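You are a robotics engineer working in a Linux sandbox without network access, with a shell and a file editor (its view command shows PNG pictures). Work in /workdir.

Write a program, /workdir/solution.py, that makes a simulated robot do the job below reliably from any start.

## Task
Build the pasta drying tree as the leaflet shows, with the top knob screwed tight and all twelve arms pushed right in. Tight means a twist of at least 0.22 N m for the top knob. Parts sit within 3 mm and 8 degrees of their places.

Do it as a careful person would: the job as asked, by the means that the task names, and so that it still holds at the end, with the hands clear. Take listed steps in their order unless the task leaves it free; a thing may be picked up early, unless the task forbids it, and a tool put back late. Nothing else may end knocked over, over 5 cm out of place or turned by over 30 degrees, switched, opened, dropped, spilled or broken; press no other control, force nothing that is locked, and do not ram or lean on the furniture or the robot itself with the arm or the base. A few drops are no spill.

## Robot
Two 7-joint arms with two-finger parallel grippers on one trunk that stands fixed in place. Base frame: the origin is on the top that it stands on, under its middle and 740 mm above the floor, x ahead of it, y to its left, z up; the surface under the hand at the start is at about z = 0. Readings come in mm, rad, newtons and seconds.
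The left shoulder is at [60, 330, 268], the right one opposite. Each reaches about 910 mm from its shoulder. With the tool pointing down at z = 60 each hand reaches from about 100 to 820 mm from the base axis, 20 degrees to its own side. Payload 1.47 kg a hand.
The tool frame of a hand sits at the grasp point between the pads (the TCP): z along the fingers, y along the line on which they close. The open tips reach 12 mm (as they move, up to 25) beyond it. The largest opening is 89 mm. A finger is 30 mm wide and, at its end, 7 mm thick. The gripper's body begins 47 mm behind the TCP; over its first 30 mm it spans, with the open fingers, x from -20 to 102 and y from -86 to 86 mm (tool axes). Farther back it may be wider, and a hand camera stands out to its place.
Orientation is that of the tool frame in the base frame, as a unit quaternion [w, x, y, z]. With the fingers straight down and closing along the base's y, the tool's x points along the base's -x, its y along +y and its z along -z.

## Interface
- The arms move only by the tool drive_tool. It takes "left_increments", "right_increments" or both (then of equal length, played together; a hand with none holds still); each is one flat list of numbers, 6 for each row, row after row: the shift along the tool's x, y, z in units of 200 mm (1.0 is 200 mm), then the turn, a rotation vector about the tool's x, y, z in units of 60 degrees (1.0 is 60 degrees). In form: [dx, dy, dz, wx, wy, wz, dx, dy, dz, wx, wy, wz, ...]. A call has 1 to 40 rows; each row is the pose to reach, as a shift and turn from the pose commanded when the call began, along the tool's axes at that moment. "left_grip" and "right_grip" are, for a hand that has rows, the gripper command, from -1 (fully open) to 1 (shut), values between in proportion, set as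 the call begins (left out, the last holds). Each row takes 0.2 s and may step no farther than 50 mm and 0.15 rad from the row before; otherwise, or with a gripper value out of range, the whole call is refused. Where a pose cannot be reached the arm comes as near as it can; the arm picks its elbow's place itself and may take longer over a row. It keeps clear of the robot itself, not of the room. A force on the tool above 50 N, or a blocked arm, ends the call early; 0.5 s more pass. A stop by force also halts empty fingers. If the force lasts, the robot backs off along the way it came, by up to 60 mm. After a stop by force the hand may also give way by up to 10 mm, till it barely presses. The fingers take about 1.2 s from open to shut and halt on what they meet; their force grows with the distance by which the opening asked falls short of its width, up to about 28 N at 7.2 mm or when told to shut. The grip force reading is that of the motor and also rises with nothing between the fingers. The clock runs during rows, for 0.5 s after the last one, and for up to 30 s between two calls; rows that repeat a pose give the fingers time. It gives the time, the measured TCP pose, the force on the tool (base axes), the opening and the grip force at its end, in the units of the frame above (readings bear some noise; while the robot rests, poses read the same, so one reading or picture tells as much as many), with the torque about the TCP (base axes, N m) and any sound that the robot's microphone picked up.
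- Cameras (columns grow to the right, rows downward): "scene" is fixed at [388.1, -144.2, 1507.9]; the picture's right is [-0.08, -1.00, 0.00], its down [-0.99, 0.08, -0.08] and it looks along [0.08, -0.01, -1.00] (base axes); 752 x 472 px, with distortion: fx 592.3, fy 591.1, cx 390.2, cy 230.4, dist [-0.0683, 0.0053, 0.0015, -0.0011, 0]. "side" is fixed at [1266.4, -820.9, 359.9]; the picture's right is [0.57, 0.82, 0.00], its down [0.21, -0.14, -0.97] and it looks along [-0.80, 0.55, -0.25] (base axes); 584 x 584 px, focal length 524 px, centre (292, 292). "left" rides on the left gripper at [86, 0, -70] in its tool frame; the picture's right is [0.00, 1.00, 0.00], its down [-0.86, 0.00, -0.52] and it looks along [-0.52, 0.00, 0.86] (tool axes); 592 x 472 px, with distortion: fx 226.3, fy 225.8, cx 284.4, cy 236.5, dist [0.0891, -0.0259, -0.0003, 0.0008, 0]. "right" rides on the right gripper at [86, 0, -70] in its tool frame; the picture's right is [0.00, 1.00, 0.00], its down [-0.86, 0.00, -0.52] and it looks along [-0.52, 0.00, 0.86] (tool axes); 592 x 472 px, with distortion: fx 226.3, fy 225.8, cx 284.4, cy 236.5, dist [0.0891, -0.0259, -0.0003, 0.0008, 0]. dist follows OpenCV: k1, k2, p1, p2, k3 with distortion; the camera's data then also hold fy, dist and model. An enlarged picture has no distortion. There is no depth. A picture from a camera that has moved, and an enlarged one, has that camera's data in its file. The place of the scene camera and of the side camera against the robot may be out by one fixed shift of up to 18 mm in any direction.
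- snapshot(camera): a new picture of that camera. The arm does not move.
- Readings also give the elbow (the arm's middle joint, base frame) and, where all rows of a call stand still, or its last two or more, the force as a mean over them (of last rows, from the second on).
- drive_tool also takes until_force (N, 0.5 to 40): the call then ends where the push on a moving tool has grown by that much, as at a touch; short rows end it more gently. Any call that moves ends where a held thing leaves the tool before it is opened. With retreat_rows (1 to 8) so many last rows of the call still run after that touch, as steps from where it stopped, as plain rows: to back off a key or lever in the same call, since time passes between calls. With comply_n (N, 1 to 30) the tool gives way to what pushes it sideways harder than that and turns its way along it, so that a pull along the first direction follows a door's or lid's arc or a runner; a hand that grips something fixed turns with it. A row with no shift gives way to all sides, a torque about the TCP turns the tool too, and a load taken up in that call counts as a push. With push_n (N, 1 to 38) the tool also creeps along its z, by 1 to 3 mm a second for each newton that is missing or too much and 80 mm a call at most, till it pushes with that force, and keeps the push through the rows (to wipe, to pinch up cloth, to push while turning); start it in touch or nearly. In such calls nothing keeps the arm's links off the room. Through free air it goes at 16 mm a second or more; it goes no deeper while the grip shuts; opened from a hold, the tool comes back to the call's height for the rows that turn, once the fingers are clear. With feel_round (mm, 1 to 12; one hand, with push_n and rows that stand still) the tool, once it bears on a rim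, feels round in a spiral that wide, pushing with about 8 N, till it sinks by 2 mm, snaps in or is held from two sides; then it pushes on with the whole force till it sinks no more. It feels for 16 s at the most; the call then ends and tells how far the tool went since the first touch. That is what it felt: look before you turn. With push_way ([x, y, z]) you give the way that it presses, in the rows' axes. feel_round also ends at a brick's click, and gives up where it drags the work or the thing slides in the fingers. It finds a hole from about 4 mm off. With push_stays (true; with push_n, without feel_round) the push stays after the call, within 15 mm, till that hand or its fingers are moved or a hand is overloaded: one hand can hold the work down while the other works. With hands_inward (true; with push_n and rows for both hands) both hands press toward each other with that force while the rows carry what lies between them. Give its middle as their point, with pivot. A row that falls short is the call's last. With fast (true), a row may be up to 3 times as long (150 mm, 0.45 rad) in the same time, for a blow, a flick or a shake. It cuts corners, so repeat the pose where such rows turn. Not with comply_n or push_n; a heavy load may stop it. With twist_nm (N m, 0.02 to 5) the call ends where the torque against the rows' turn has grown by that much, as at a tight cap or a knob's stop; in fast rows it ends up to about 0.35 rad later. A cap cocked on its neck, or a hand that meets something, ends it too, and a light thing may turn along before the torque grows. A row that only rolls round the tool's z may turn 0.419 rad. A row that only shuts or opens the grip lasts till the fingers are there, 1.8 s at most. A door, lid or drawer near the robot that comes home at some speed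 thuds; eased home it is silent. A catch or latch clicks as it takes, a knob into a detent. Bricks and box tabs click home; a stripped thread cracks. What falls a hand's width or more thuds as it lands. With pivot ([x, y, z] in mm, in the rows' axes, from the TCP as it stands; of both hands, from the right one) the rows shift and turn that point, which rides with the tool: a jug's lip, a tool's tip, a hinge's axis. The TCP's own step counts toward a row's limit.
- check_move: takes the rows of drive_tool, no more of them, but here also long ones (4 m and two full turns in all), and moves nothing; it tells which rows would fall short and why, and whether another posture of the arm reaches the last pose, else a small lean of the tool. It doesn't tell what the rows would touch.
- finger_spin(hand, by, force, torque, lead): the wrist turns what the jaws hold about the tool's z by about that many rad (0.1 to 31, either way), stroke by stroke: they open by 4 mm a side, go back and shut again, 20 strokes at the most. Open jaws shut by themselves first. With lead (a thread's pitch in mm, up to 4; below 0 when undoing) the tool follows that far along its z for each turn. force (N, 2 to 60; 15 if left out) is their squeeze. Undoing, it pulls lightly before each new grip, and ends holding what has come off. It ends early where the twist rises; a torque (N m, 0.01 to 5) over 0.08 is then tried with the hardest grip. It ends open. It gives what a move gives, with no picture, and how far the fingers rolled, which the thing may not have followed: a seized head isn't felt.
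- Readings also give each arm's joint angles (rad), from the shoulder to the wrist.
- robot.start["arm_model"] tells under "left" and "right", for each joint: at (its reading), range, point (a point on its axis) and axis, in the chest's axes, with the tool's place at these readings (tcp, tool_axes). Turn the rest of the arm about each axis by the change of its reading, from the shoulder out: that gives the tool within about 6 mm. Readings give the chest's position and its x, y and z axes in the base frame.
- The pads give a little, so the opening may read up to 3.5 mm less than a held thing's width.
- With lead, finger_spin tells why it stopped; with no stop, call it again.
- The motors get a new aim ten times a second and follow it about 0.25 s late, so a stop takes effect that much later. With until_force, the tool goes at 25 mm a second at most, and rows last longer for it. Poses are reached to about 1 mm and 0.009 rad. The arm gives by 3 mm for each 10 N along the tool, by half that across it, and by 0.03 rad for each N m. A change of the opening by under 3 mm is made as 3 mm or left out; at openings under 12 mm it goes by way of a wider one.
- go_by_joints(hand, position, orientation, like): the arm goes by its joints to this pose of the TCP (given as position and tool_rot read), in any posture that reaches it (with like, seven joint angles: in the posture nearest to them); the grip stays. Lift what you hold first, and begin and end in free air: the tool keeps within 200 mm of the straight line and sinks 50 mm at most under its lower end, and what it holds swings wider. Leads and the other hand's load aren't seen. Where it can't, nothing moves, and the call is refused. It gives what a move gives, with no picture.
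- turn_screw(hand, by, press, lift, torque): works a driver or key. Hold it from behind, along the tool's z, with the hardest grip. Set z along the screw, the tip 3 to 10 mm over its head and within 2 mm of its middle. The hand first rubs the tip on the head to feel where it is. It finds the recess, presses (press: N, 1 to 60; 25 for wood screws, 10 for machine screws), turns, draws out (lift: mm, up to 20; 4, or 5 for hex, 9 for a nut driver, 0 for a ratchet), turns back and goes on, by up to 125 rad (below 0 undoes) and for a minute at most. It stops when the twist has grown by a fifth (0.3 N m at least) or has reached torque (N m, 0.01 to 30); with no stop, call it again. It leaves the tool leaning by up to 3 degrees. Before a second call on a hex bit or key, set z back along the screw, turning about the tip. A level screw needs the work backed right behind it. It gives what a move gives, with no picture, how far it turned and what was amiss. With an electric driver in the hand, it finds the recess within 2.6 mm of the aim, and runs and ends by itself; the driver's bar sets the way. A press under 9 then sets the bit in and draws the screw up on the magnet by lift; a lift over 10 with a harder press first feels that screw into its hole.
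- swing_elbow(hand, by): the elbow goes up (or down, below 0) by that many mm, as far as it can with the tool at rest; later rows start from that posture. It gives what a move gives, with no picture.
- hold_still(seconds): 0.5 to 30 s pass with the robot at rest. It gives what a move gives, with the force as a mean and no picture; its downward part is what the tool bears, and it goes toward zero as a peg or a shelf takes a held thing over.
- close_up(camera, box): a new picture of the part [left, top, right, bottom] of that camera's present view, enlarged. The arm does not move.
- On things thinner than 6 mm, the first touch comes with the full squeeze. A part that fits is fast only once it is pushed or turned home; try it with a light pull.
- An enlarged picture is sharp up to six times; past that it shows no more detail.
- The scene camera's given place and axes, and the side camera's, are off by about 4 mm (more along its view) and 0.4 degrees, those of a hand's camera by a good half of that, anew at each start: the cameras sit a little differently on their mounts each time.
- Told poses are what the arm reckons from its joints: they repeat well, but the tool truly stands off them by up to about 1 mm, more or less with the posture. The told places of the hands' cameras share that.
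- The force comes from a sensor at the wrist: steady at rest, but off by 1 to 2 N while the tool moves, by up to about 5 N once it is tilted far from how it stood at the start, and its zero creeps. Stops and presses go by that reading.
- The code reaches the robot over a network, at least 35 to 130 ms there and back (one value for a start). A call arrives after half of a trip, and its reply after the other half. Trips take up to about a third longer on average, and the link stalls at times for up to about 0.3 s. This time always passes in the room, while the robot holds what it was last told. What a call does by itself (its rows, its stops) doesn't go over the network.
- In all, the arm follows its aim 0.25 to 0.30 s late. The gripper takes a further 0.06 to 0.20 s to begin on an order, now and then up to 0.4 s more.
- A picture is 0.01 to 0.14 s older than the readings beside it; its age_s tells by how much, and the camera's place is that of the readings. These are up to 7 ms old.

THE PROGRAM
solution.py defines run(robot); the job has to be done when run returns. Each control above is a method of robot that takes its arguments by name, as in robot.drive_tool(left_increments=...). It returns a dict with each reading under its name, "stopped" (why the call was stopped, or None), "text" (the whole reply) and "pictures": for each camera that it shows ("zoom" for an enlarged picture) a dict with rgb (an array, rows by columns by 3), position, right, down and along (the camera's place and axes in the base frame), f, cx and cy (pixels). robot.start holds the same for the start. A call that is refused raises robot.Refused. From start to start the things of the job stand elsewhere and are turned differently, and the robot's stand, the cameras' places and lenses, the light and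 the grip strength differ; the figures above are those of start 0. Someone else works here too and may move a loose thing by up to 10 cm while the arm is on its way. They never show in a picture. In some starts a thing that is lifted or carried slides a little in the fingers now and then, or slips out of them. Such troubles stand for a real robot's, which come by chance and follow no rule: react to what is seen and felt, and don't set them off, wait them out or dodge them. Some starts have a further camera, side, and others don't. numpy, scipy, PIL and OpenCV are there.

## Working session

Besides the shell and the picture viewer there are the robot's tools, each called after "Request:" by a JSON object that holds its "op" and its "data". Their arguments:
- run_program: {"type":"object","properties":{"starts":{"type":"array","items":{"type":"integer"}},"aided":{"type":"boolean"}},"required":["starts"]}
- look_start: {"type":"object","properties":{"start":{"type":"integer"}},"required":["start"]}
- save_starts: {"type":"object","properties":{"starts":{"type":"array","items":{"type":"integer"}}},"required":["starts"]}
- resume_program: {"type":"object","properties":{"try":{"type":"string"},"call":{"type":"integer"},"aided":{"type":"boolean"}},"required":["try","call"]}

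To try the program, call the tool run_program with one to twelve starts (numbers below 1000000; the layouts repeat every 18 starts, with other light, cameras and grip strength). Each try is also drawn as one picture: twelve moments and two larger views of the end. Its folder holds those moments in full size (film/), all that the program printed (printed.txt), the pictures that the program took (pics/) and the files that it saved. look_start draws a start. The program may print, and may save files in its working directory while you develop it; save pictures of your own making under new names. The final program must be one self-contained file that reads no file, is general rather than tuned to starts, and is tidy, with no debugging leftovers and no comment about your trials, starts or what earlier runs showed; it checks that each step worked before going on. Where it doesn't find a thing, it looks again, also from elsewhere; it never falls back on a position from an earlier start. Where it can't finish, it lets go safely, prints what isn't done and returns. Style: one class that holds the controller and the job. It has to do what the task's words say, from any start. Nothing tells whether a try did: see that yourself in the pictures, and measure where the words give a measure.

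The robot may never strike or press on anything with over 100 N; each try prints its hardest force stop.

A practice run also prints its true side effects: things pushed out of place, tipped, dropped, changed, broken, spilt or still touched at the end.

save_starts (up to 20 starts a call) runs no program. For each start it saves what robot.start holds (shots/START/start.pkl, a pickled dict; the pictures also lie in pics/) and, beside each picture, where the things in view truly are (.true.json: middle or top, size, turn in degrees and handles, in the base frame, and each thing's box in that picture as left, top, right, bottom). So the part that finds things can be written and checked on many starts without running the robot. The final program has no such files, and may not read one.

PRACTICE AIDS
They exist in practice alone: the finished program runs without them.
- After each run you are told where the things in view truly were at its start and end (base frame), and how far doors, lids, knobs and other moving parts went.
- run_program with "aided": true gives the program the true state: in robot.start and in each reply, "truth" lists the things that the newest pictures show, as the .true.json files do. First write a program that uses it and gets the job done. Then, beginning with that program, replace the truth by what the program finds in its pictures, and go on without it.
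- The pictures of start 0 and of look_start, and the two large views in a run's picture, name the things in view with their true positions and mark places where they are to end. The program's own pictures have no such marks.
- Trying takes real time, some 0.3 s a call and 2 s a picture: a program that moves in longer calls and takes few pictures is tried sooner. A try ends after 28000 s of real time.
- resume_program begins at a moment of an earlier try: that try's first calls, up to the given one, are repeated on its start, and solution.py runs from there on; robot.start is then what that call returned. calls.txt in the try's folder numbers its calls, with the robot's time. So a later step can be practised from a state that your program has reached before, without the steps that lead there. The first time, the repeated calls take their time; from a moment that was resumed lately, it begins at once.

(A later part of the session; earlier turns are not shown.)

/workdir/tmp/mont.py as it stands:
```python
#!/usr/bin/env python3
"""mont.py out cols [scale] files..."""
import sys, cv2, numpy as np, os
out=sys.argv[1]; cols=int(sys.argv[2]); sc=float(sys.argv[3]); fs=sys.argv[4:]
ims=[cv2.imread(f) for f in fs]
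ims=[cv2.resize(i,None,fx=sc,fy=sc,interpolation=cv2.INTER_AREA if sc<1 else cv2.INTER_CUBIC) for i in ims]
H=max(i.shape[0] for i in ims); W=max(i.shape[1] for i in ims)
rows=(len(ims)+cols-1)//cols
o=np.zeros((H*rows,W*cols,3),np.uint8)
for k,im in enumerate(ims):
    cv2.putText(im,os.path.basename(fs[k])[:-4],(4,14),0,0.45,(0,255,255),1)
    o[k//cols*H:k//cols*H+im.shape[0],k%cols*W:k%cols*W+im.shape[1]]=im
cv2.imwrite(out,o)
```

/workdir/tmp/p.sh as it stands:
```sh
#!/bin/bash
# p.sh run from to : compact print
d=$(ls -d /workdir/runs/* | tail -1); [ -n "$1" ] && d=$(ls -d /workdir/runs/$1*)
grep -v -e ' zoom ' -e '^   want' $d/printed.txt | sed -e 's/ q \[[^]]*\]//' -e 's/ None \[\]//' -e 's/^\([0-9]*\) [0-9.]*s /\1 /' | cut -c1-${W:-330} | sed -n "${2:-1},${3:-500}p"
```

View /workdir/tmp/a.png

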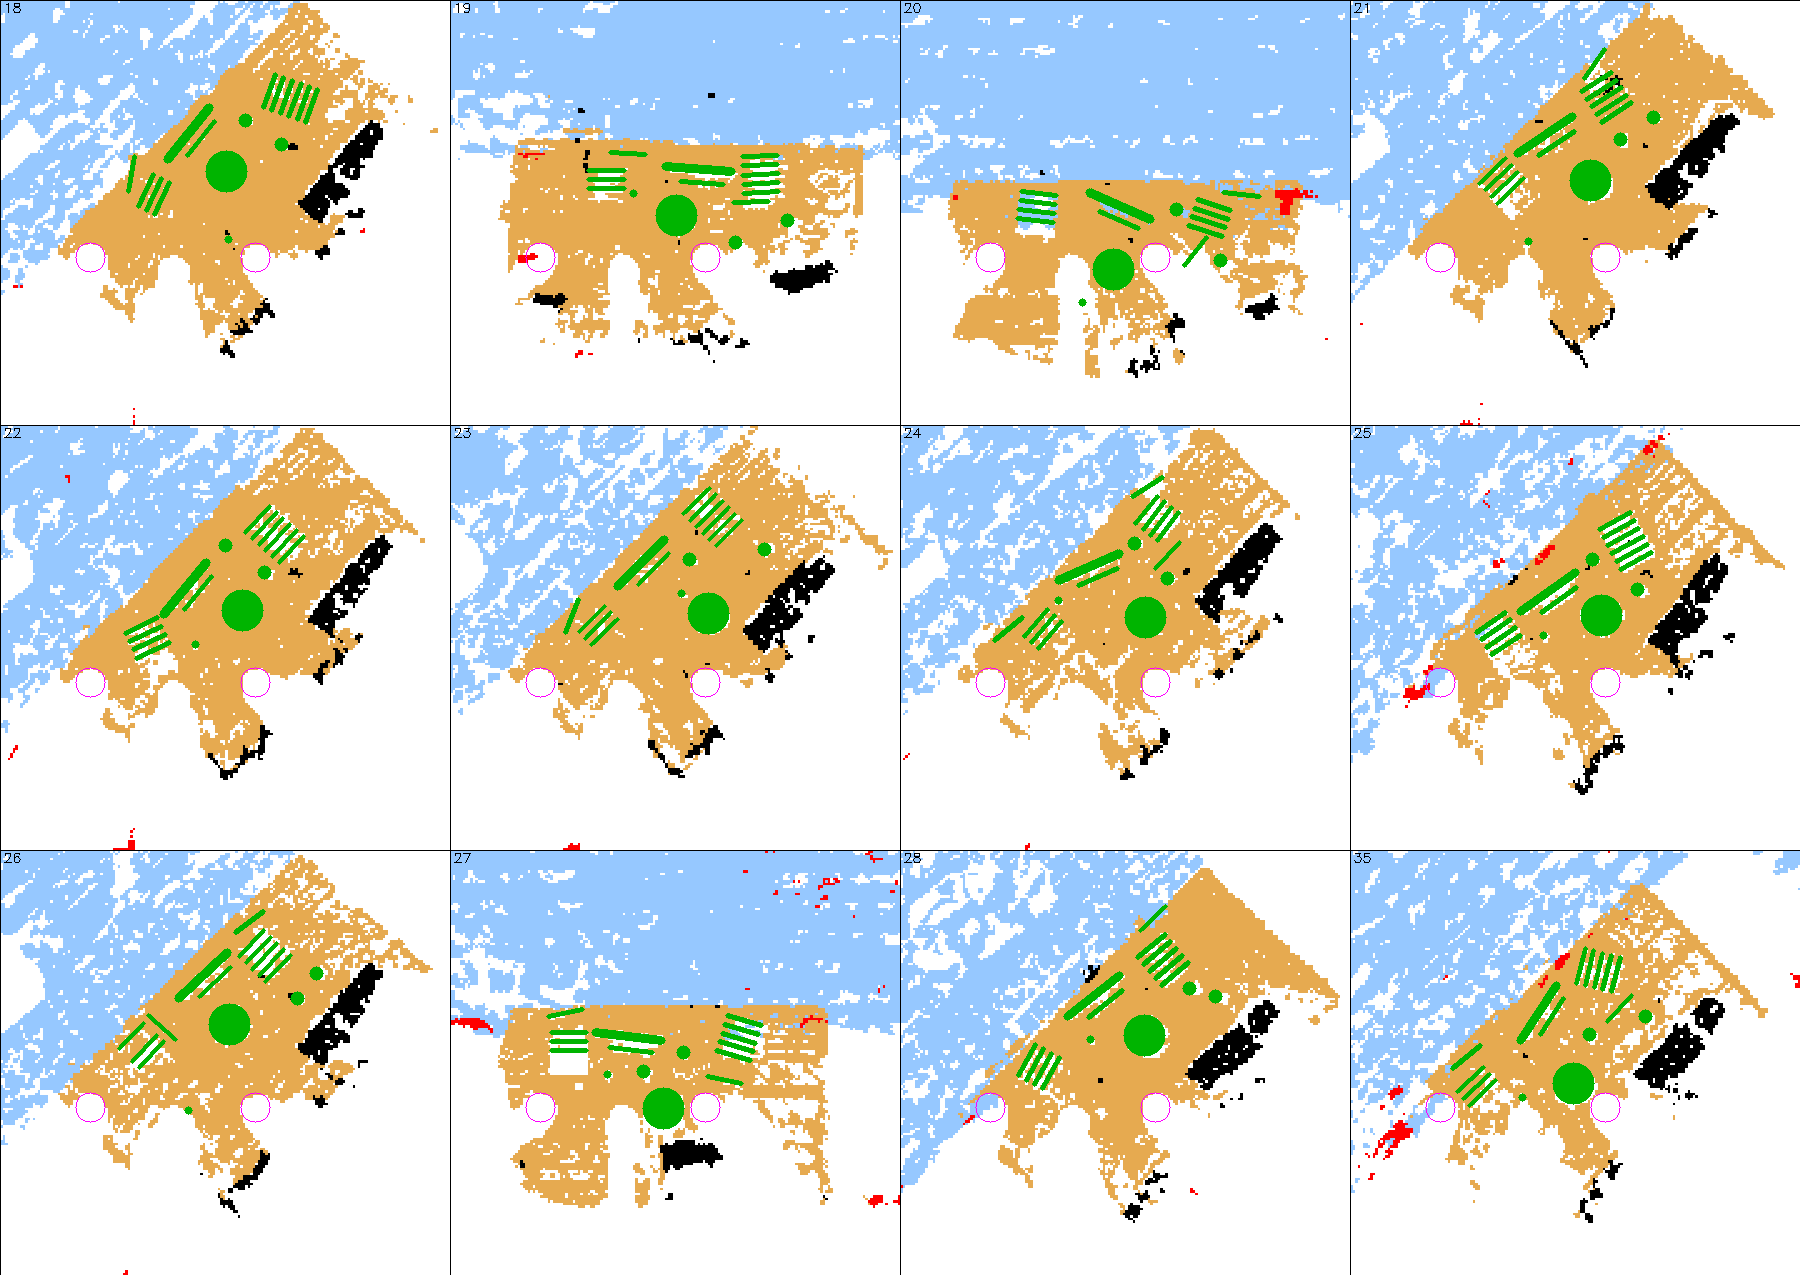

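```bash
cd /workdir && ls runs/007_start12 runs/006_start12 | head -60 | tr '\n' ' '; for r in 005 006 007; do echo == $r; W=170 tmp/p.sh $r | grep -v "^ *path" | sed -e 's/ T \[[^]]*\]//' | tail -42; done | cut -c1-170 | head -130
```

```text
runs/006_start12: calls.txt film film.png fit005.png fit009.png fit013.png pics printed.txt solution.py  runs/007_start12: calls.txt film film.png fit005.png fit009.png fit012.png fit031.png fit035.png fit037.png fit066.png fit070.png fit072.png fit099.png fit103.png fit105.png fit127.png fit131.png fit133.png pics printed.txt solution.py == 005
1 t=3.4 left [299.7, 300.2, 299.7] aim [300 300 300] F [0.2, 0.0, -0.1] op 88.8 0.1
2 t=5.4 right [560.8, -104.8, 137.7] aim [ 561.2 -105.4  138.5] F [0.0, -0.3, -0.8] op 88.8 0.0
3 t=6.8 right [561.3, -105.4, 138.3] aim [ 560.8 -104.8  137.7] F [-0.1, 0.2, -0.3] op 45.3 0.1
4 t=7.8 right [561.8, -106.1, 69.7] aim [ 561.2 -105.4   68.5] F [-0.2, -0.1, -0.1] op 45.3 0.0
   fit [-0.16  1.22  0.16] [-0.35 -0.03 -0.  ] 0.99
6 t=9.2 right [561.8, -105.9, 40.8] aim [ 561.3 -105.1   40.5] F [0.1, -0.4, -0.6] op 45.3 0.0
7 t=11.2 right [561.9, -106.0, 40.9] aim [ 561.3 -105.1   40.5] F [0.3, -0.1, -0.3] op 27.9 27.9
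8 t=12.5 right [561.9, -105.6, 162.1] aim [ 561.3 -105.1  160.5] F [-0.4, 0.1, -1.7] op 27.9 28.1
   fit [ 0.63 -1.02  1.43] [-0.34  0.   -0.  ] 0.94
0 [-0.86  0.09 -0.51] [ 0.01  0.37 -0.01  1.86  0.1   1.95  0.09]
1 [-0.51 -0.7  -0.51] [ 0.57  0.24 -0.1   2.07 -0.4   1.8  -0.37]
2 [ 0.35 -0.79 -0.51] [ 1.11 -0.31 -0.29  2.7  -0.98  1.48 -0.63]
3 [ 0.86 -0.09 -0.51] [-0.02 -1.02  1.05  3.1   2.64 -0.12  1.6 ]
4 [ 0.51  0.7  -0.51] [-2.14  0.42  1.29  2.7  -2.24 -0.81 -2.57]
5 [-0.35  0.79 -0.51] [-0.33  0.08 -0.11  2.28  0.61  1.67  0.47]
10 t=13.8 right [561.4, -105.7, 260.8] aim [ 561.3 -105.1  260.5] F [-0.3, -0.6, -1.9] op 27.9 28.4
Traceback (most recent call last):
  File "solution.py", line 19, in run
    b.gt(h,pose([0,0,120])@goal@inv(H)); b.mv(h,pose([0,0,45])@goal@inv(H))
    ~~~~^^^^^^^^^^^^^^^^^^^^^^^^^^^^^^^
  File "/workdir/dev/lib.py", line 84, in gt
    def gt(s,h,T): return s.go(h,T[:3,3],T[:3,:3])
                          ~~~~^^^^^^^^^^^^^^^^^^^^
  File "/workdir/dev/lib.py", line 77, in go
    return s.joints(h,p,R,q)
           ~~~~~~~~^^^^^^^^^
  File "/workdir/dev/lib.py", line 60, in joints
    r=s.call('go_by_joints',hand=h,position=[float(v) for v in p],orientation=[float(v) for v in R2q(R)],**k)
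  File "/workdir/dev/lib.py", line 26, in call
    t=time.time(); r=getattr(s.r,name)(**k); s.n+=1
                     ~~~~~~~~~~~~~~~~~^^^^^
Refused: it found no way there; nothing moved
== 006
1 t=3.4 left [299.9, 300.3, 300.3] aim [300 300 300] F [-0.2, -0.3, 0.0] op 88.8 0.1
2 t=6.2 right [560.8, -106.7, 137.9] aim [ 561.2 -105.4  138.5] F [0.2, -0.2, -0.8] op 88.8 0.0
3 t=8.4 right [560.9, -105.5, 138.0] aim [ 560.8 -106.7  137.9] F [0.0, -0.3, -1.1] op 45.3 0.1
4 t=9.4 right [562.1, -103.6, 69.5] aim [ 561.2 -105.4   68.5] F [-0.4, -0.1, -0.8] op 45.3 0.1
   fit [-0.08  1.21  0.19] [-0.38 -0.02 -0.  ] 0.99
6 t=10.7 right [562.6, -104.0, 40.8] aim [ 561.3 -105.2   40.5] F [0.0, 0.0, -0.3] op 45.3 0.1
7 t=12.7 right [562.5, -103.9, 40.8] aim [ 561.3 -105.2   40.5] F [-0.3, 0.1, -0.3] op 27.9 27.8
8 t=14.1 right [561.3, -104.2, 160.7] aim [ 561.3 -105.2  160.5] F [0.0, -0.4, -1.4] op 27.9 28.1
   fit [ 0.58 -0.44 -0.14] [-0.17 -0.06 -0.  ] 0.81
10 t=15.5 right [561.4, -103.7, 261.0] aim [ 561.3 -105.2  260.5] F [-0.3, -0.2, -2.0] op 27.9 28.2
11 t=18.8 right [355.9, -296.7, 258.9] aim [ 356.4 -296.2  259.2] F [-0.4, -0.4, -1.8] op 27.9 28.0
12 t=19.8 right [356.2, -295.4, 183.7] aim [ 356.4 -296.2  184.2] F [-0.5, -1.1, -2.0] op 27.9 28.0
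   fit [-0.72 -0.77  0.38] [ 0.17  0.18 -0.  ] 0.83
   fit [-1.14  1.37 -0.  ] [-0.    0.    1.26] 0.46
14 t=21.0 right [359.2, -293.6, 168.3] aim [ 358.6 -294.4  167.8] F [-0.5, -1.1, -1.8] op 27.9 28.2
15 t=22.0 right [358.9, -294.1, 165.7] aim [ 358.6 -294.4  165.3] F [-0.4, -0.8, -2.0] op 27.9 28.3
16 t=23.0 right [359.0, -294.1, 163.1] aim [ 358.6 -294.4  162.8] F [-0.6, -1.1, -2.0] op 27.9 28.1
17 t=24.0 right [358.8, -294.2, 160.9] aim [ 358.6 -294.4  160.3] F [-0.9, -2.6, -1.4] op 27.9 28.1
18 t=25.0 right [358.9, -294.4, 157.6] aim [ 358.6 -294.4  157.8] F [-1.3, -1.5, -2.2] op 27.9 28.0
19 t=26.0 right [359.1, -294.1, 155.4] aim [ 358.6 -294.4  155.3] F [-1.3, -1.9, -1.4] op 27.9 28.3
20 t=27.0 right [359.0, -294.5, 153.0] aim [ 358.6 -294.4  152.8] F [-0.6, -1.4, -1.9] op 27.9 27.7
21 t=28.0 right [359.2, -294.4, 150.0] aim [ 358.6 -294.4  150.3] F [-0.8, -1.2, -2.4] op 27.9 28.5
22 t=29.0 right [359.1, -294.3, 147.7] aim [ 358.6 -294.4  147.8] F [-0.4, -1.0, -1.8] op 27.9 28.0
23 t=30.0 right [359.1, -294.3, 144.6] aim [ 358.6 -294.4  145.3] F [-0.7, -1.2, -2.1] op 27.9 27.7
24 t=31.0 right [359.0, -294.4, 142.3] aim [ 358.6 -294.4  142.8] F [-0.1, -1.3, -2.2] op 27.9 28.2
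25 t=32.0 right [358.7, -294.4, 140.2] aim [ 358.6 -294.4  140.3] F [-0.4, -0.8, -2.0] op 27.9 27.8
26 t=33.0 right [359.0, -294.0, 139.9] aim [ 358.6 -294.4  137.8] F [-1.6, -1.2, 5.1] op 27.9 27.9
27 t=34.0 right [359.3, -293.8, 139.7] aim [ 358.6 -294.4  135.3] F [-3.2, -1.6, 14.8] op 27.9 28.0
28 t=35.0 right [359.4, -293.7, 139.7] aim [ 358.6 -294.4  132.8] F [-3.9, -1.8, 20.6] op 27.9 27.4
29 t=36.0 right [359.3, -293.9, 138.7] aim [ 358.6 -294.4  130.3] F [-5.2, -1.7, 26.0] op 27.9 28.2
30 t=37.0 right [359.5, -293.6, 136.3] aim [ 358.6 -294.4  127.8] F [-5.9, -1.4, 25.5] op 27.9 28.4
33 t=39.4 right [359.5, -293.5, 136.2] aim [ 358.6 -294.4  127.8] F [-0.7, -0.8, -1.2] op 59.7 0.0
34 t=40.6 right [410.1, -222.0, 184.4] aim [ 409.5 -222.   185.1] F [-0.8, -1.4, -1.1] op 59.7 0.0
[{'name': 'marble foot', 'centre': [353.0, -303.0, 22.0], 'size': [170.0, 170.0, 44.0], 'yaw': -66.0, 'tilt': 0, 'foot_top_z': [0.0, 44.0]}, {'name': 'beech post', 'centr
== 007
102 t=162.8 right [583.4, -520.9, 372.2] aim [ 584.  -521.5  373. ] F [-0.7, -0.2, -0.5] op 57.9 27.5
   fit [-0.98  0.43  1.09] [-0.05 -0.54 -0.  ] 0.79
104 t=164.9 right [352.7, -301.4, 385.6] aim [ 353.1 -301.3  385.9] F [-0.7, -0.4, -0.7] op 57.9 27.2
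   fit [0.47 0.05 0.39] [-0.01 -0.01 -0.02] 0.53
106 t=166.6 right [353.1, -301.2, 325.8] aim [ 353.  -300.9  325.3] F [-0.2, -0.5, -0.1] op 57.9 27.0
107 t=167.6 right [353.2, -301.4, 322.2] aim [ 353.  -300.9  321.3] F [-0.4, -0.3, -0.2] op 57.9 27.2
108 t=168.6 right [353.4, -301.1, 318.0] aim [ 353.  -300.9  317.3] F [-0.2, -0.4, 0.1] op 57.9 26.9
109 t=169.6 right [353.2, -301.4, 313.3] aim [ 353.  -300.9  313.3] F [-0.4, -0.4, -0.1] op 57.9 27.0
110 t=170.6 right [353.6, -301.3, 309.9] aim [ 353.  -300.9  309.3] F [-0.6, -0.5, -0.2] op 57.9 26.7
111 t=171.6 right [353.4, -301.1, 305.6] aim [ 353.  -300.9  305.3] F [-0.1, -0.5, -0.4] op 57.9 26.8
112 t=172.6 right [353.5, -301.5, 301.7] aim [ 353.  -300.9  301.3] F [-0.6, -0.4, -0.3] op 57.9 27.8
113 t=173.6 right [353.6, -301.4, 297.4] aim [ 353.  -300.9  297.3] F [-0.2, -0.5, -0.3] op 57.9 27.2
114 t=174.6 right [353.6, -301.3, 293.4] aim [ 353.  -300.9  293.3] F [-0.6, -0.9, 0.1] op 57.9 27.5
115 t=175.6 right [353.6, -301.5, 289.4] aim [ 353.  -300.9  289.3] F [-0.8, -0.5, 0.1] op 57.9 27.8
116 t=176.6 right [353.3, -301.5, 285.5] aim [ 353.  -300.9  285.3] F [-0.4, -0.5, -0.1] op 57.9 28.0
117 t=177.6 right [354.3, -301.4, 284.7] aim [ 353.  -300.9  281.3] F [-0.9, -0.2, 5.4] op 57.9 26.9
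118 t=178.6 right [354.8, -301.3, 284.7] aim [ 353.  -300.9  277.3] F [-1.6, 0.0, 12.0] op 57.9 27.9
120 t=180.4 right [354.8, -301.3, 284.7] aim [ 353.  -300.9  277.3] F [-0.7, -0.3, 0.3] op 74.7 0.1
121 t=181.6 right [353.1, -301.9, 380.6] aim [ 353.  -300.9  380. ] F [-0.6, -0.8, -0.1] op 74.7 0.1
[('beech post', [353.0, -303.0, 157.0], -126.0, 0), ('walnut hub', [353.0, -302.0, 271.0], -6.0, 0)]
124 t=184.7 right [315.3, -66.6, 375.5] aim [316. -67. 376.] F [-0.8, -0.6, -0.2] op 74.7 0.0
125 t=185.9 right [315.9, -66.9, 375.8] aim [315.3 -66.6 375.5] F [-0.4, -0.4, 0.0] op 50.1 0.1
126 t=188.2 right [316.0, -66.7, 86.4] aim [316. -67.  86.] F [-0.5, -0.7, 0.1] op 50.1 0.2
   fit [ 1.69 -0.05 -0.  ] [-0. -0. -0.] 0.66
128 t=190.1 right [317.1, -65.7, 36.3] aim [316.9 -65.6  36. ] F [-0.7, -0.6, 0.1] op 50.1 0.0
129 t=192.1 right [317.0, -65.7, 36.3] aim [316.9 -65.6  36. ] F [-1.0, -0.7, 0.6] op 35.7 27.3
130 t=194.5 right [317.2, -66.7, 381.2] aim [316.9 -65.6 381. ] F [-0.8, -0.2, 0.2] op 35.7 28.0
   fit [0.72 0.66 1.26] [ 0.1  -0.24  0.  ] 0.52
132 t=196.5 right [353.0, -303.6, 393.6] aim [ 353.  -303.1  393.7] F [-0.6, -0.5, -0.1] op 35.7 27.9
   fit [ 0.44 -0.15 -0.05] [-0.    0.01  0.04] 0.44
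134 t=198.2 right [352.6, -302.2, 333.0] aim [ 353.2 -302.7  332.7] F [-1.0, -0.6, -0.3] op 35.7 28.0
135 t=199.2 right [352.7, -302.1, 328.6] aim [ 353.2 -302.7  328.7] F [-0.6, -0.4, -1.1] op 35.7 28.0
136 t=200.2 right [353.5, -302.0, 328.7] aim [ 353.2 -302.7  324.7] F [-1.8, -0.7, 7.2] op 35.7 28.2
137 t=201.2 right [354.1, -301.7, 328.6] aim [ 353.2 -302.7  320.7] F [-1.9, -0.8, 13.6] op 35.7 28.0
139 t=269.2 right [352.9, -301.7, 324.3] aim None F [-0.5, -0.7, 0.2] op 51.9 0.0 None ['fingers rolled: 21.118', 'strokes: 7']

141 t=334.5 right [353.6, -300.2, 321.1] aim None F [-0.3, -0.7, 0.1] op 51.9 0.0 None ['fingers rolled: 15.882', 'strokes: 6']

143 t=358.3 right [352.8, -300.0, 321.4] aim None F [-0.7, -0.7, 0.5] op 51.9 0.1 the twist at the wrist rose to the torque asked for ['fingers roll

145 t=359.4 right [352.8, -299.7, 381.4] aim [ 352.8 -300.   381.4] F [-0.4, -0.4, 0.0] op 51.9 0.0
[('marble foot', [353.0, -303.0, 22.0], -66.0, 0), ('beech post', [353.0, -303.0, 157.0], -126.0, 0), ('cherry hub', [353.0, -303.0, 223.0], -126.0, 0), ('walnut hub', [3
```

```bash
cd /workdir && cat runs/007_start12/solution.py; W=120 tmp/p.sh 007 | grep -v "^ *path" | sed -e 's/ T \[[^]]*\]//' | sed -n '20,62p' | cut -c1-120; cat runs/012_start12/solution.py; python tmp/mont.py tmp/b.png 3 0.9 runs/007_start12/fit0{12,35,37,72}.png runs/007_start12/fit1{05,33}.png
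```

```text
import sys; sys.path.insert(0,'/workdir/dev')
from lib import *
def tr(b,*names):
    b.snap('scene'); r=b.call('hold_still',seconds=.5)
    print([(t['name'],t['centre'],t['yaw'],t['tilt']) for t in r.get('truth',[]) if any(n in t['name'] for n in names)])
def press(b,h,n,d=2.5,lim=15):
    for i in range(n):
        r=b.shift(h,[0,0,-d],hold=1)
        if r[h+'_force'][2]>lim or r['stopped']: break
def run(robot):
    b=Bot(robot); h='right'
    F=flat([352.5,-302.5],-96)
    b.shift(h,[60,90,60]); b.grip(h,28)
    Tp=lying([520.5,-138.7,20.5],128.7,180); G=rodgrip(95,12,30)
    b.gt(h,pose([0,0,100])@Tp@G); b.mv(h,pose([0,0,30])@Tp@G)
    Tp,_=b.see(h,WAND,Tp,[2,1,2,.01,.02,.001],[0,0,30],55)
    b.mv(h,Tp@G,step=10); b.grip(h,0,3); b.shift(h,[0,0,120])
    Tp,_=b.see(h,WAND,b.T(h)@inv(G),[1,2,2,.03,.01,.001],[0,0,30],55); H=inv(b.T(h))@Tp
    goal=flat(put(F,[62,0,20]),-96)
    b.gt(h,pose([130,30,120])@goal@inv(H)); b.mv(h,pose([0,0,50])@goal@inv(H))
    Tp,p=b.see(h,WAND,b.T(h)@H,[1,1,1,.01,.01,.001],[0,0,0],50); H=inv(b.T(h))@Tp
    CUP=dict(solids=[(18,46,9,.5,0)],holes=[(up(46),5.6,0)])
    C,_=b.see(h,CUP,flat(put(F,[62,0,0]),-96),[2,2,.001,1e-5,1e-5,1e-5],p=p); goal=C@up(20)
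    b.mv(h,pose([0,0,30])@goal@inv(H),step=10)
    press(b,h,12,4)
    b.grip(h,40); b.mv(h,b.T(h)@pose([0,0,-60])); b.shift(h,[50,0,200])
    tr(b,'wand','post')
    for name,body,c,yaw,gz,seat in (('cherry',HUB,[524,-379],-175,32,209.5),('spacer',SPACER,[401,-65],0,28,237.5),('walnut',HUB,[583.5,-522],-7,28,257.5),('knob',KNOB,[316,-67],0,36,285.5)):
        T=flat(c,yaw); k=round((60-yaw)/60); T=T@up(0,k*np.pi/3); G=pose([0,0,gz],down(0))
        b.gt(h,pose([0,0,340])@T@G); b.grip(h,75 if body is HUB else 50); b.mv(h,pose([0,0,50])@T@G)
        T,_=b.see(h,body,T,[2,2,.001,1e-5,1e-5,.03],[0,0,15],45)
        b.mv(h,T@G,step=10); b.grip(h,0,3); b.shift(h,[0,0,345])
        T,_=b.see(h,body,b.T(h)@inv(G),[1,1,1,.01,.01,.01],[0,0,15],45); H=inv(b.T(h))@T
        P=F@up(19,np.pi)
        b.gt(h,P@up(265+75)@inv(H))
        P,_=b.see(h,POST,P,[2,2,.5,.001,.001,.01],[0,0,250],45)
        b.mv(h,P@up(279)@inv(H),step=15)
        press(b,h,{'cherry':19,'spacer':20,'walnut':14,'knob':6}[name],4,8)
        b.zoom('side',put(F,[0,0,280]),80)
        if name=='knob': break
        b.grip(h,75 if body is HUB else 50); b.shift(h,[0,0,380-b.cmd[h][0][2]])
        tr(b,name,'post')
    for i in range(3):
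        r=b.call('finger_spin',hand=h,by=25,lead=1.25,torque=0.3,force=20); b.show(h,r); print(r['text'][-600:] if 0 else '')
        b.zoom('side',put(F,[0,0,280]),80)
        if r['stopped']: break
    b.cmd[h]=b.pose(h); b.shift(h,[0,0,60]); tr(b,'foot','post','hub')
19 t=65.3 right [363.9, -366.6, 120.7] aim [ 365.1 -366.3  120.2] F [-1.5, -0.1, -0.6] op 9.9 27.
20 t=66.3 right [363.9, -366.7, 116.7] aim [ 365.1 -366.3  116.2] F [-1.5, -0.3, 0.2] op 9.9 28.2
21 t=67.3 right [363.9, -366.5, 113.9] aim [ 365.1 -366.3  112.2] F [-1.8, -0.1, 2.4] op 9.9 27.9
22 t=68.3 right [364.0, -366.7, 113.4] aim [ 365.1 -366.3  108.2] F [-5.5, 0.5, 15.4] op 9.9 27.7
23 t=70.1 right [363.9, -366.7, 113.4] aim [ 365.1 -366.3  108.2] F [-1.0, -1.1, -0.3] op 39.6 0.0
24 t=71.1 right [415.6, -371.6, 142.9] aim [ 416.2 -372.   142.3] F [-0.2, -1.0, -0.7] op 39.6 0.0
25 t=73.0 right [467.1, -371.7, 342.8] aim [ 466.2 -372.   342.3] F [-0.6, -1.1, -0.3] op 39.6 0.
[('beech post', [353.0, -303.0, 157.0], -126.0, 0), ('noodle wand', [346.0, -364.0, 108.0], 165.0, 0)]
28 t=76.4 right [524.2, -379.2, 372.0] aim [ 524. -379.  372.] F [-0.4, -0.8, 0.0] op 39.6 0.0
29 t=77.8 right [524.1, -379.1, 372.0] aim [ 524.2 -379.2  372. ] F [-0.5, -0.8, -0.2] op 74.7 0.1
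30 t=80.0 right [524.7, -379.0, 82.2] aim [ 524. -379.   82.] F [-0.4, -0.2, 0.3] op 74.7 0.1
   fit [ 1.5 -0.  -0. ] [-0.   -0.    0.02] 0.71
32 t=81.9 right [525.7, -377.6, 31.6] aim [ 524.6 -377.6   32. ] F [-0.3, -0.4, 0.1] op 74.7 0.0
33 t=83.9 right [525.4, -377.1, 31.7] aim [ 524.6 -377.6   32. ] F [-0.2, -0.5, 0.2] op 56.7 27.3
34 t=86.3 right [524.1, -377.5, 376.8] aim [ 524.6 -377.6  377. ] F [-0.1, -0.3, -0.2] op 56.7 27
   fit [-0.84  0.56  1.22] [ 0.04 -0.98 -0.02] 0.81
36 t=88.7 right [354.3, -301.0, 389.7] aim [ 353.2 -301.2  389.8] F [0.0, -0.3, -0.3] op 56.7 27.3
   fit [ 0.82 -0.23  0.19] [-0.07 -0.01  0.03] 0.86
38 t=90.4 right [352.6, -300.4, 328.9] aim [ 353.1 -300.4  329. ] F [-0.1, -0.1, -0.5] op 56.7 27.5
39 t=91.4 right [352.5, -300.3, 324.8] aim [ 353.1 -300.4  325. ] F [-0.3, -0.9, 0.0] op 56.7 27.2
40 t=93.2 right [351.4, -300.5, 321.0] aim [ 353.1 -300.4  321. ] F [-0.3, -0.6, -0.3] op 56.7 27.
41 t=94.2 right [351.7, -300.4, 317.1] aim [ 353.1 -300.4  317. ] F [-0.2, -0.7, -0.7] op 56.7 26.
42 t=95.2 right [351.7, -300.5, 313.1] aim [ 353.1 -300.4  313. ] F [-0.6, -0.5, -0.4] op 56.7 27.1
43 t=96.2 right [351.9, -300.3, 309.2] aim [ 353.1 -300.4  309. ] F [-0.4, -0.6, -0.6] op 56.7 26.9
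44 t=97.2 right [351.8, -300.4, 304.9] aim [ 353.1 -300.4  305. ] F [-0.6, -0.6, -0.3] op 56.7 27.1
45 t=98.2 right [352.1, -300.3, 301.2] aim [ 353.1 -300.4  301. ] F [-0.3, -0.7, -0.3] op 56.7 27.3
46 t=99.2 right [352.0, -300.6, 297.1] aim [ 353.1 -300.4  297. ] F [-0.2, -0.5, -0.6] op 56.7 27.7
47 t=100.2 right [352.0, -300.5, 293.0] aim [ 353.1 -300.4  293. ] F [-0.6, -0.5, -0.5] op 56.7 27
48 t=101.2 right [351.9, -300.7, 289.2] aim [ 353.1 -300.4  289. ] F [-0.4, -0.5, -0.4] op 56.7 27
49 t=102.2 right [352.0, -300.3, 284.8] aim [ 353.1 -300.4  285. ] F [-0.1, -0.7, 0.0] op 56.7 27.4
50 t=103.2 right [352.1, -300.4, 281.4] aim [ 353.1 -300.4  281. ] F [-0.4, -0.2, -0.5] op 56.7 27.
51 t=104.2 right [352.0, -300.5, 277.1] aim [ 353.1 -300.4  277. ] F [-0.6, -0.5, -0.2] op 56.7 26.
52 t=105.2 right [352.1, -300.6, 272.8] aim [ 353.1 -300.4  273. ] F [-0.6, -0.6, -0.4] op 56.7 26.
53 t=106.2 right [351.6, -299.8, 269.4] aim [ 353.1 -300.4  269. ] F [-0.1, -0.7, -0.2] op 56.7 27.
54 t=107.2 right [351.7, -300.0, 265.2] aim [ 353.1 -300.4  265. ] F [-0.6, -0.5, -0.4] op 56.7 27
55 t=108.2 right [351.2, -299.8, 261.0] aim [ 353.1 -300.4  261. ] F [-0.4, -0.6, -0.2] op 56.7 26.
56 t=109.2 right [351.8, -299.6, 257.5] aim [ 353.1 -300.4  257. ] F [-0.1, -0.6, -0.5] op 56.7 27.3
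57 t=110.2 right [351.8, -299.9, 252.9] aim [ 353.1 -300.4  253. ] F [-0.4, -1.0, -0.4] op 56.7 27.
59 t=111.5 right [351.8, -299.9, 253.0] aim [ 353.1 -300.4  253. ] F [-0.5, -0.7, -0.3] op 74.7 0.
60 t=112.9 right [352.4, -299.7, 380.2] aim [ 353.1 -300.4  380. ] F [-0.7, -0.9, 0.1] op 74.7 0.0
[('beech post', [353.0, -303.0, 157.0], -126.0, 0), ('cherry hub', [353.0, -303.0, 223.0], -126.0, 0)]
63 t=116.0 right [400.5, -64.3, 367.8] aim [401. -65. 368.] F [-0.4, -0.7, 0.5] op 74.7 0.0
64 t=117.2 right [401.3, -64.9, 367.6] aim [400.5 -64.3 367.8] F [-0.4, -0.6, 0.0] op 50.1 0.1
import sys; sys.path.insert(0,'/workdir/dev')
from lib import *
def run(robot):
    b=Bot(robot); F=flat([352.7,-302.5],-96); G=rodgrip(105,12,30); H={}
    b.go('right',[560,-400,350],down(-45))
    for k in range(3):
        for h,Tp in (('right',lying([682+25.5*k,-448+25*k,22],134,150)),('left',lying([259-26*k,68-25.3*k,22],135,150))):
            b.gt(h,pose([0,0,300])@Tp@G); b.grip(h,24);b.mv(h,pose([0,0,30])@Tp@G)
            Tp,_=b.see(h,ARM,Tp,[2,.01,2,.001,.02,.001],[0,0,40],55)
            b.mv(h,Tp@G,step=10); b.grip(h,0,3); H[h]=inv(b.T(h))@Tp; b.shift(h,[0,0,300])
            Tp,_=b.see(h,ARM,b.T(h)@H[h],[1,.01,2,.005,.01,.001],[0,0,30],55); H[h]=inv(b.T(h))@Tp
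        A={'right':np.radians(30),'left':np.radians(210)}; FF={}
        for h in A:
            a=A[h]; b.gt(h,F@side(a,300,100)@inv(H[h])); b.mv(h,F@side(a,223,45)@inv(H[h]))
            Tp,p=b.see(h,ARM,b.T(h)@H[h],[1,.01,1,.005,.01,.001],[0,0,-10],55); H[h]=inv(b.T(h))@Tp
            FF[h],_=b.see(h,TREE,F,[3,3,.01,1e-5,1e-5,.03],p=p)
            b.mv(h,FF[h]@side(a,223,33)@inv(H[h]),step=10)
        E={h:np.eye(4) for h in A}; O={h:np.zeros(3) for h in A}; Z={h:np.zeros(3) for h in A}; rr=33
        for i in range(45):
            r=both(b,{h:FF[h]@side(A[h],223,rr)@pose(O[h])@E[h]@inv(H[h]) for h in A}); out=''; big=0; bad=0
            for h in A:
                S=FF[h]@side(A[h],223,0); D=inv(S)@b.T(h)@H[h]; e=log(D); f=S[:3,:3].T@r[h+'_force']
                if i<2: Z[h]+=f/2; f=0*f
                else: f=f-Z[h]
                out+=f' | {h[0]} {e.round(1)} F {f.round(1)} O {O[h][:2].round(1)}'; big=max(big,f[2])
                if f[2]<6: O[h][:2]+=.25*np.sign(f[:2])*np.maximum(np.abs(f[:2])-.6,0)
                e[:3]-=O[h]; e[2]=0; e[3:]=np.radians(e[3:]); E[h]=nudge(-.8*e)@E[h]; bad=max(bad,np.abs(e[:2]).max()/1.0,np.abs(f[:2]).max()/2.5)
            print(b.n,rr,out)
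            if big>26: break
            rr-=1.5 if bad<1 else .3
        tr(b,'arm','post','foot','hub')
        for h in A: b.zoom(h,put(F,[0,0,230]),60)
        r=both(b,{h:b.T(h) for h in A})
        if k<2:
            T0={h:b.T(h) for h in A}
            r=both(b,{h:[F@turn([0,0,t])@inv(F)@T0[h] for t in np.radians(np.arange(1,21)*3)] for h in A})
            for h in A: b.show(h,r)
        both(b,{h:b.T(h) for h in A},grip=30,hold=3)
        for h in A: b.mv(h,b.T(h)@pose([0,0,-60])); b.shift(h,[0,0,70])
        b.zoom('side',put(F,[0,0,170]),190)
        tr(b,'arm','post','foot','hub')
```

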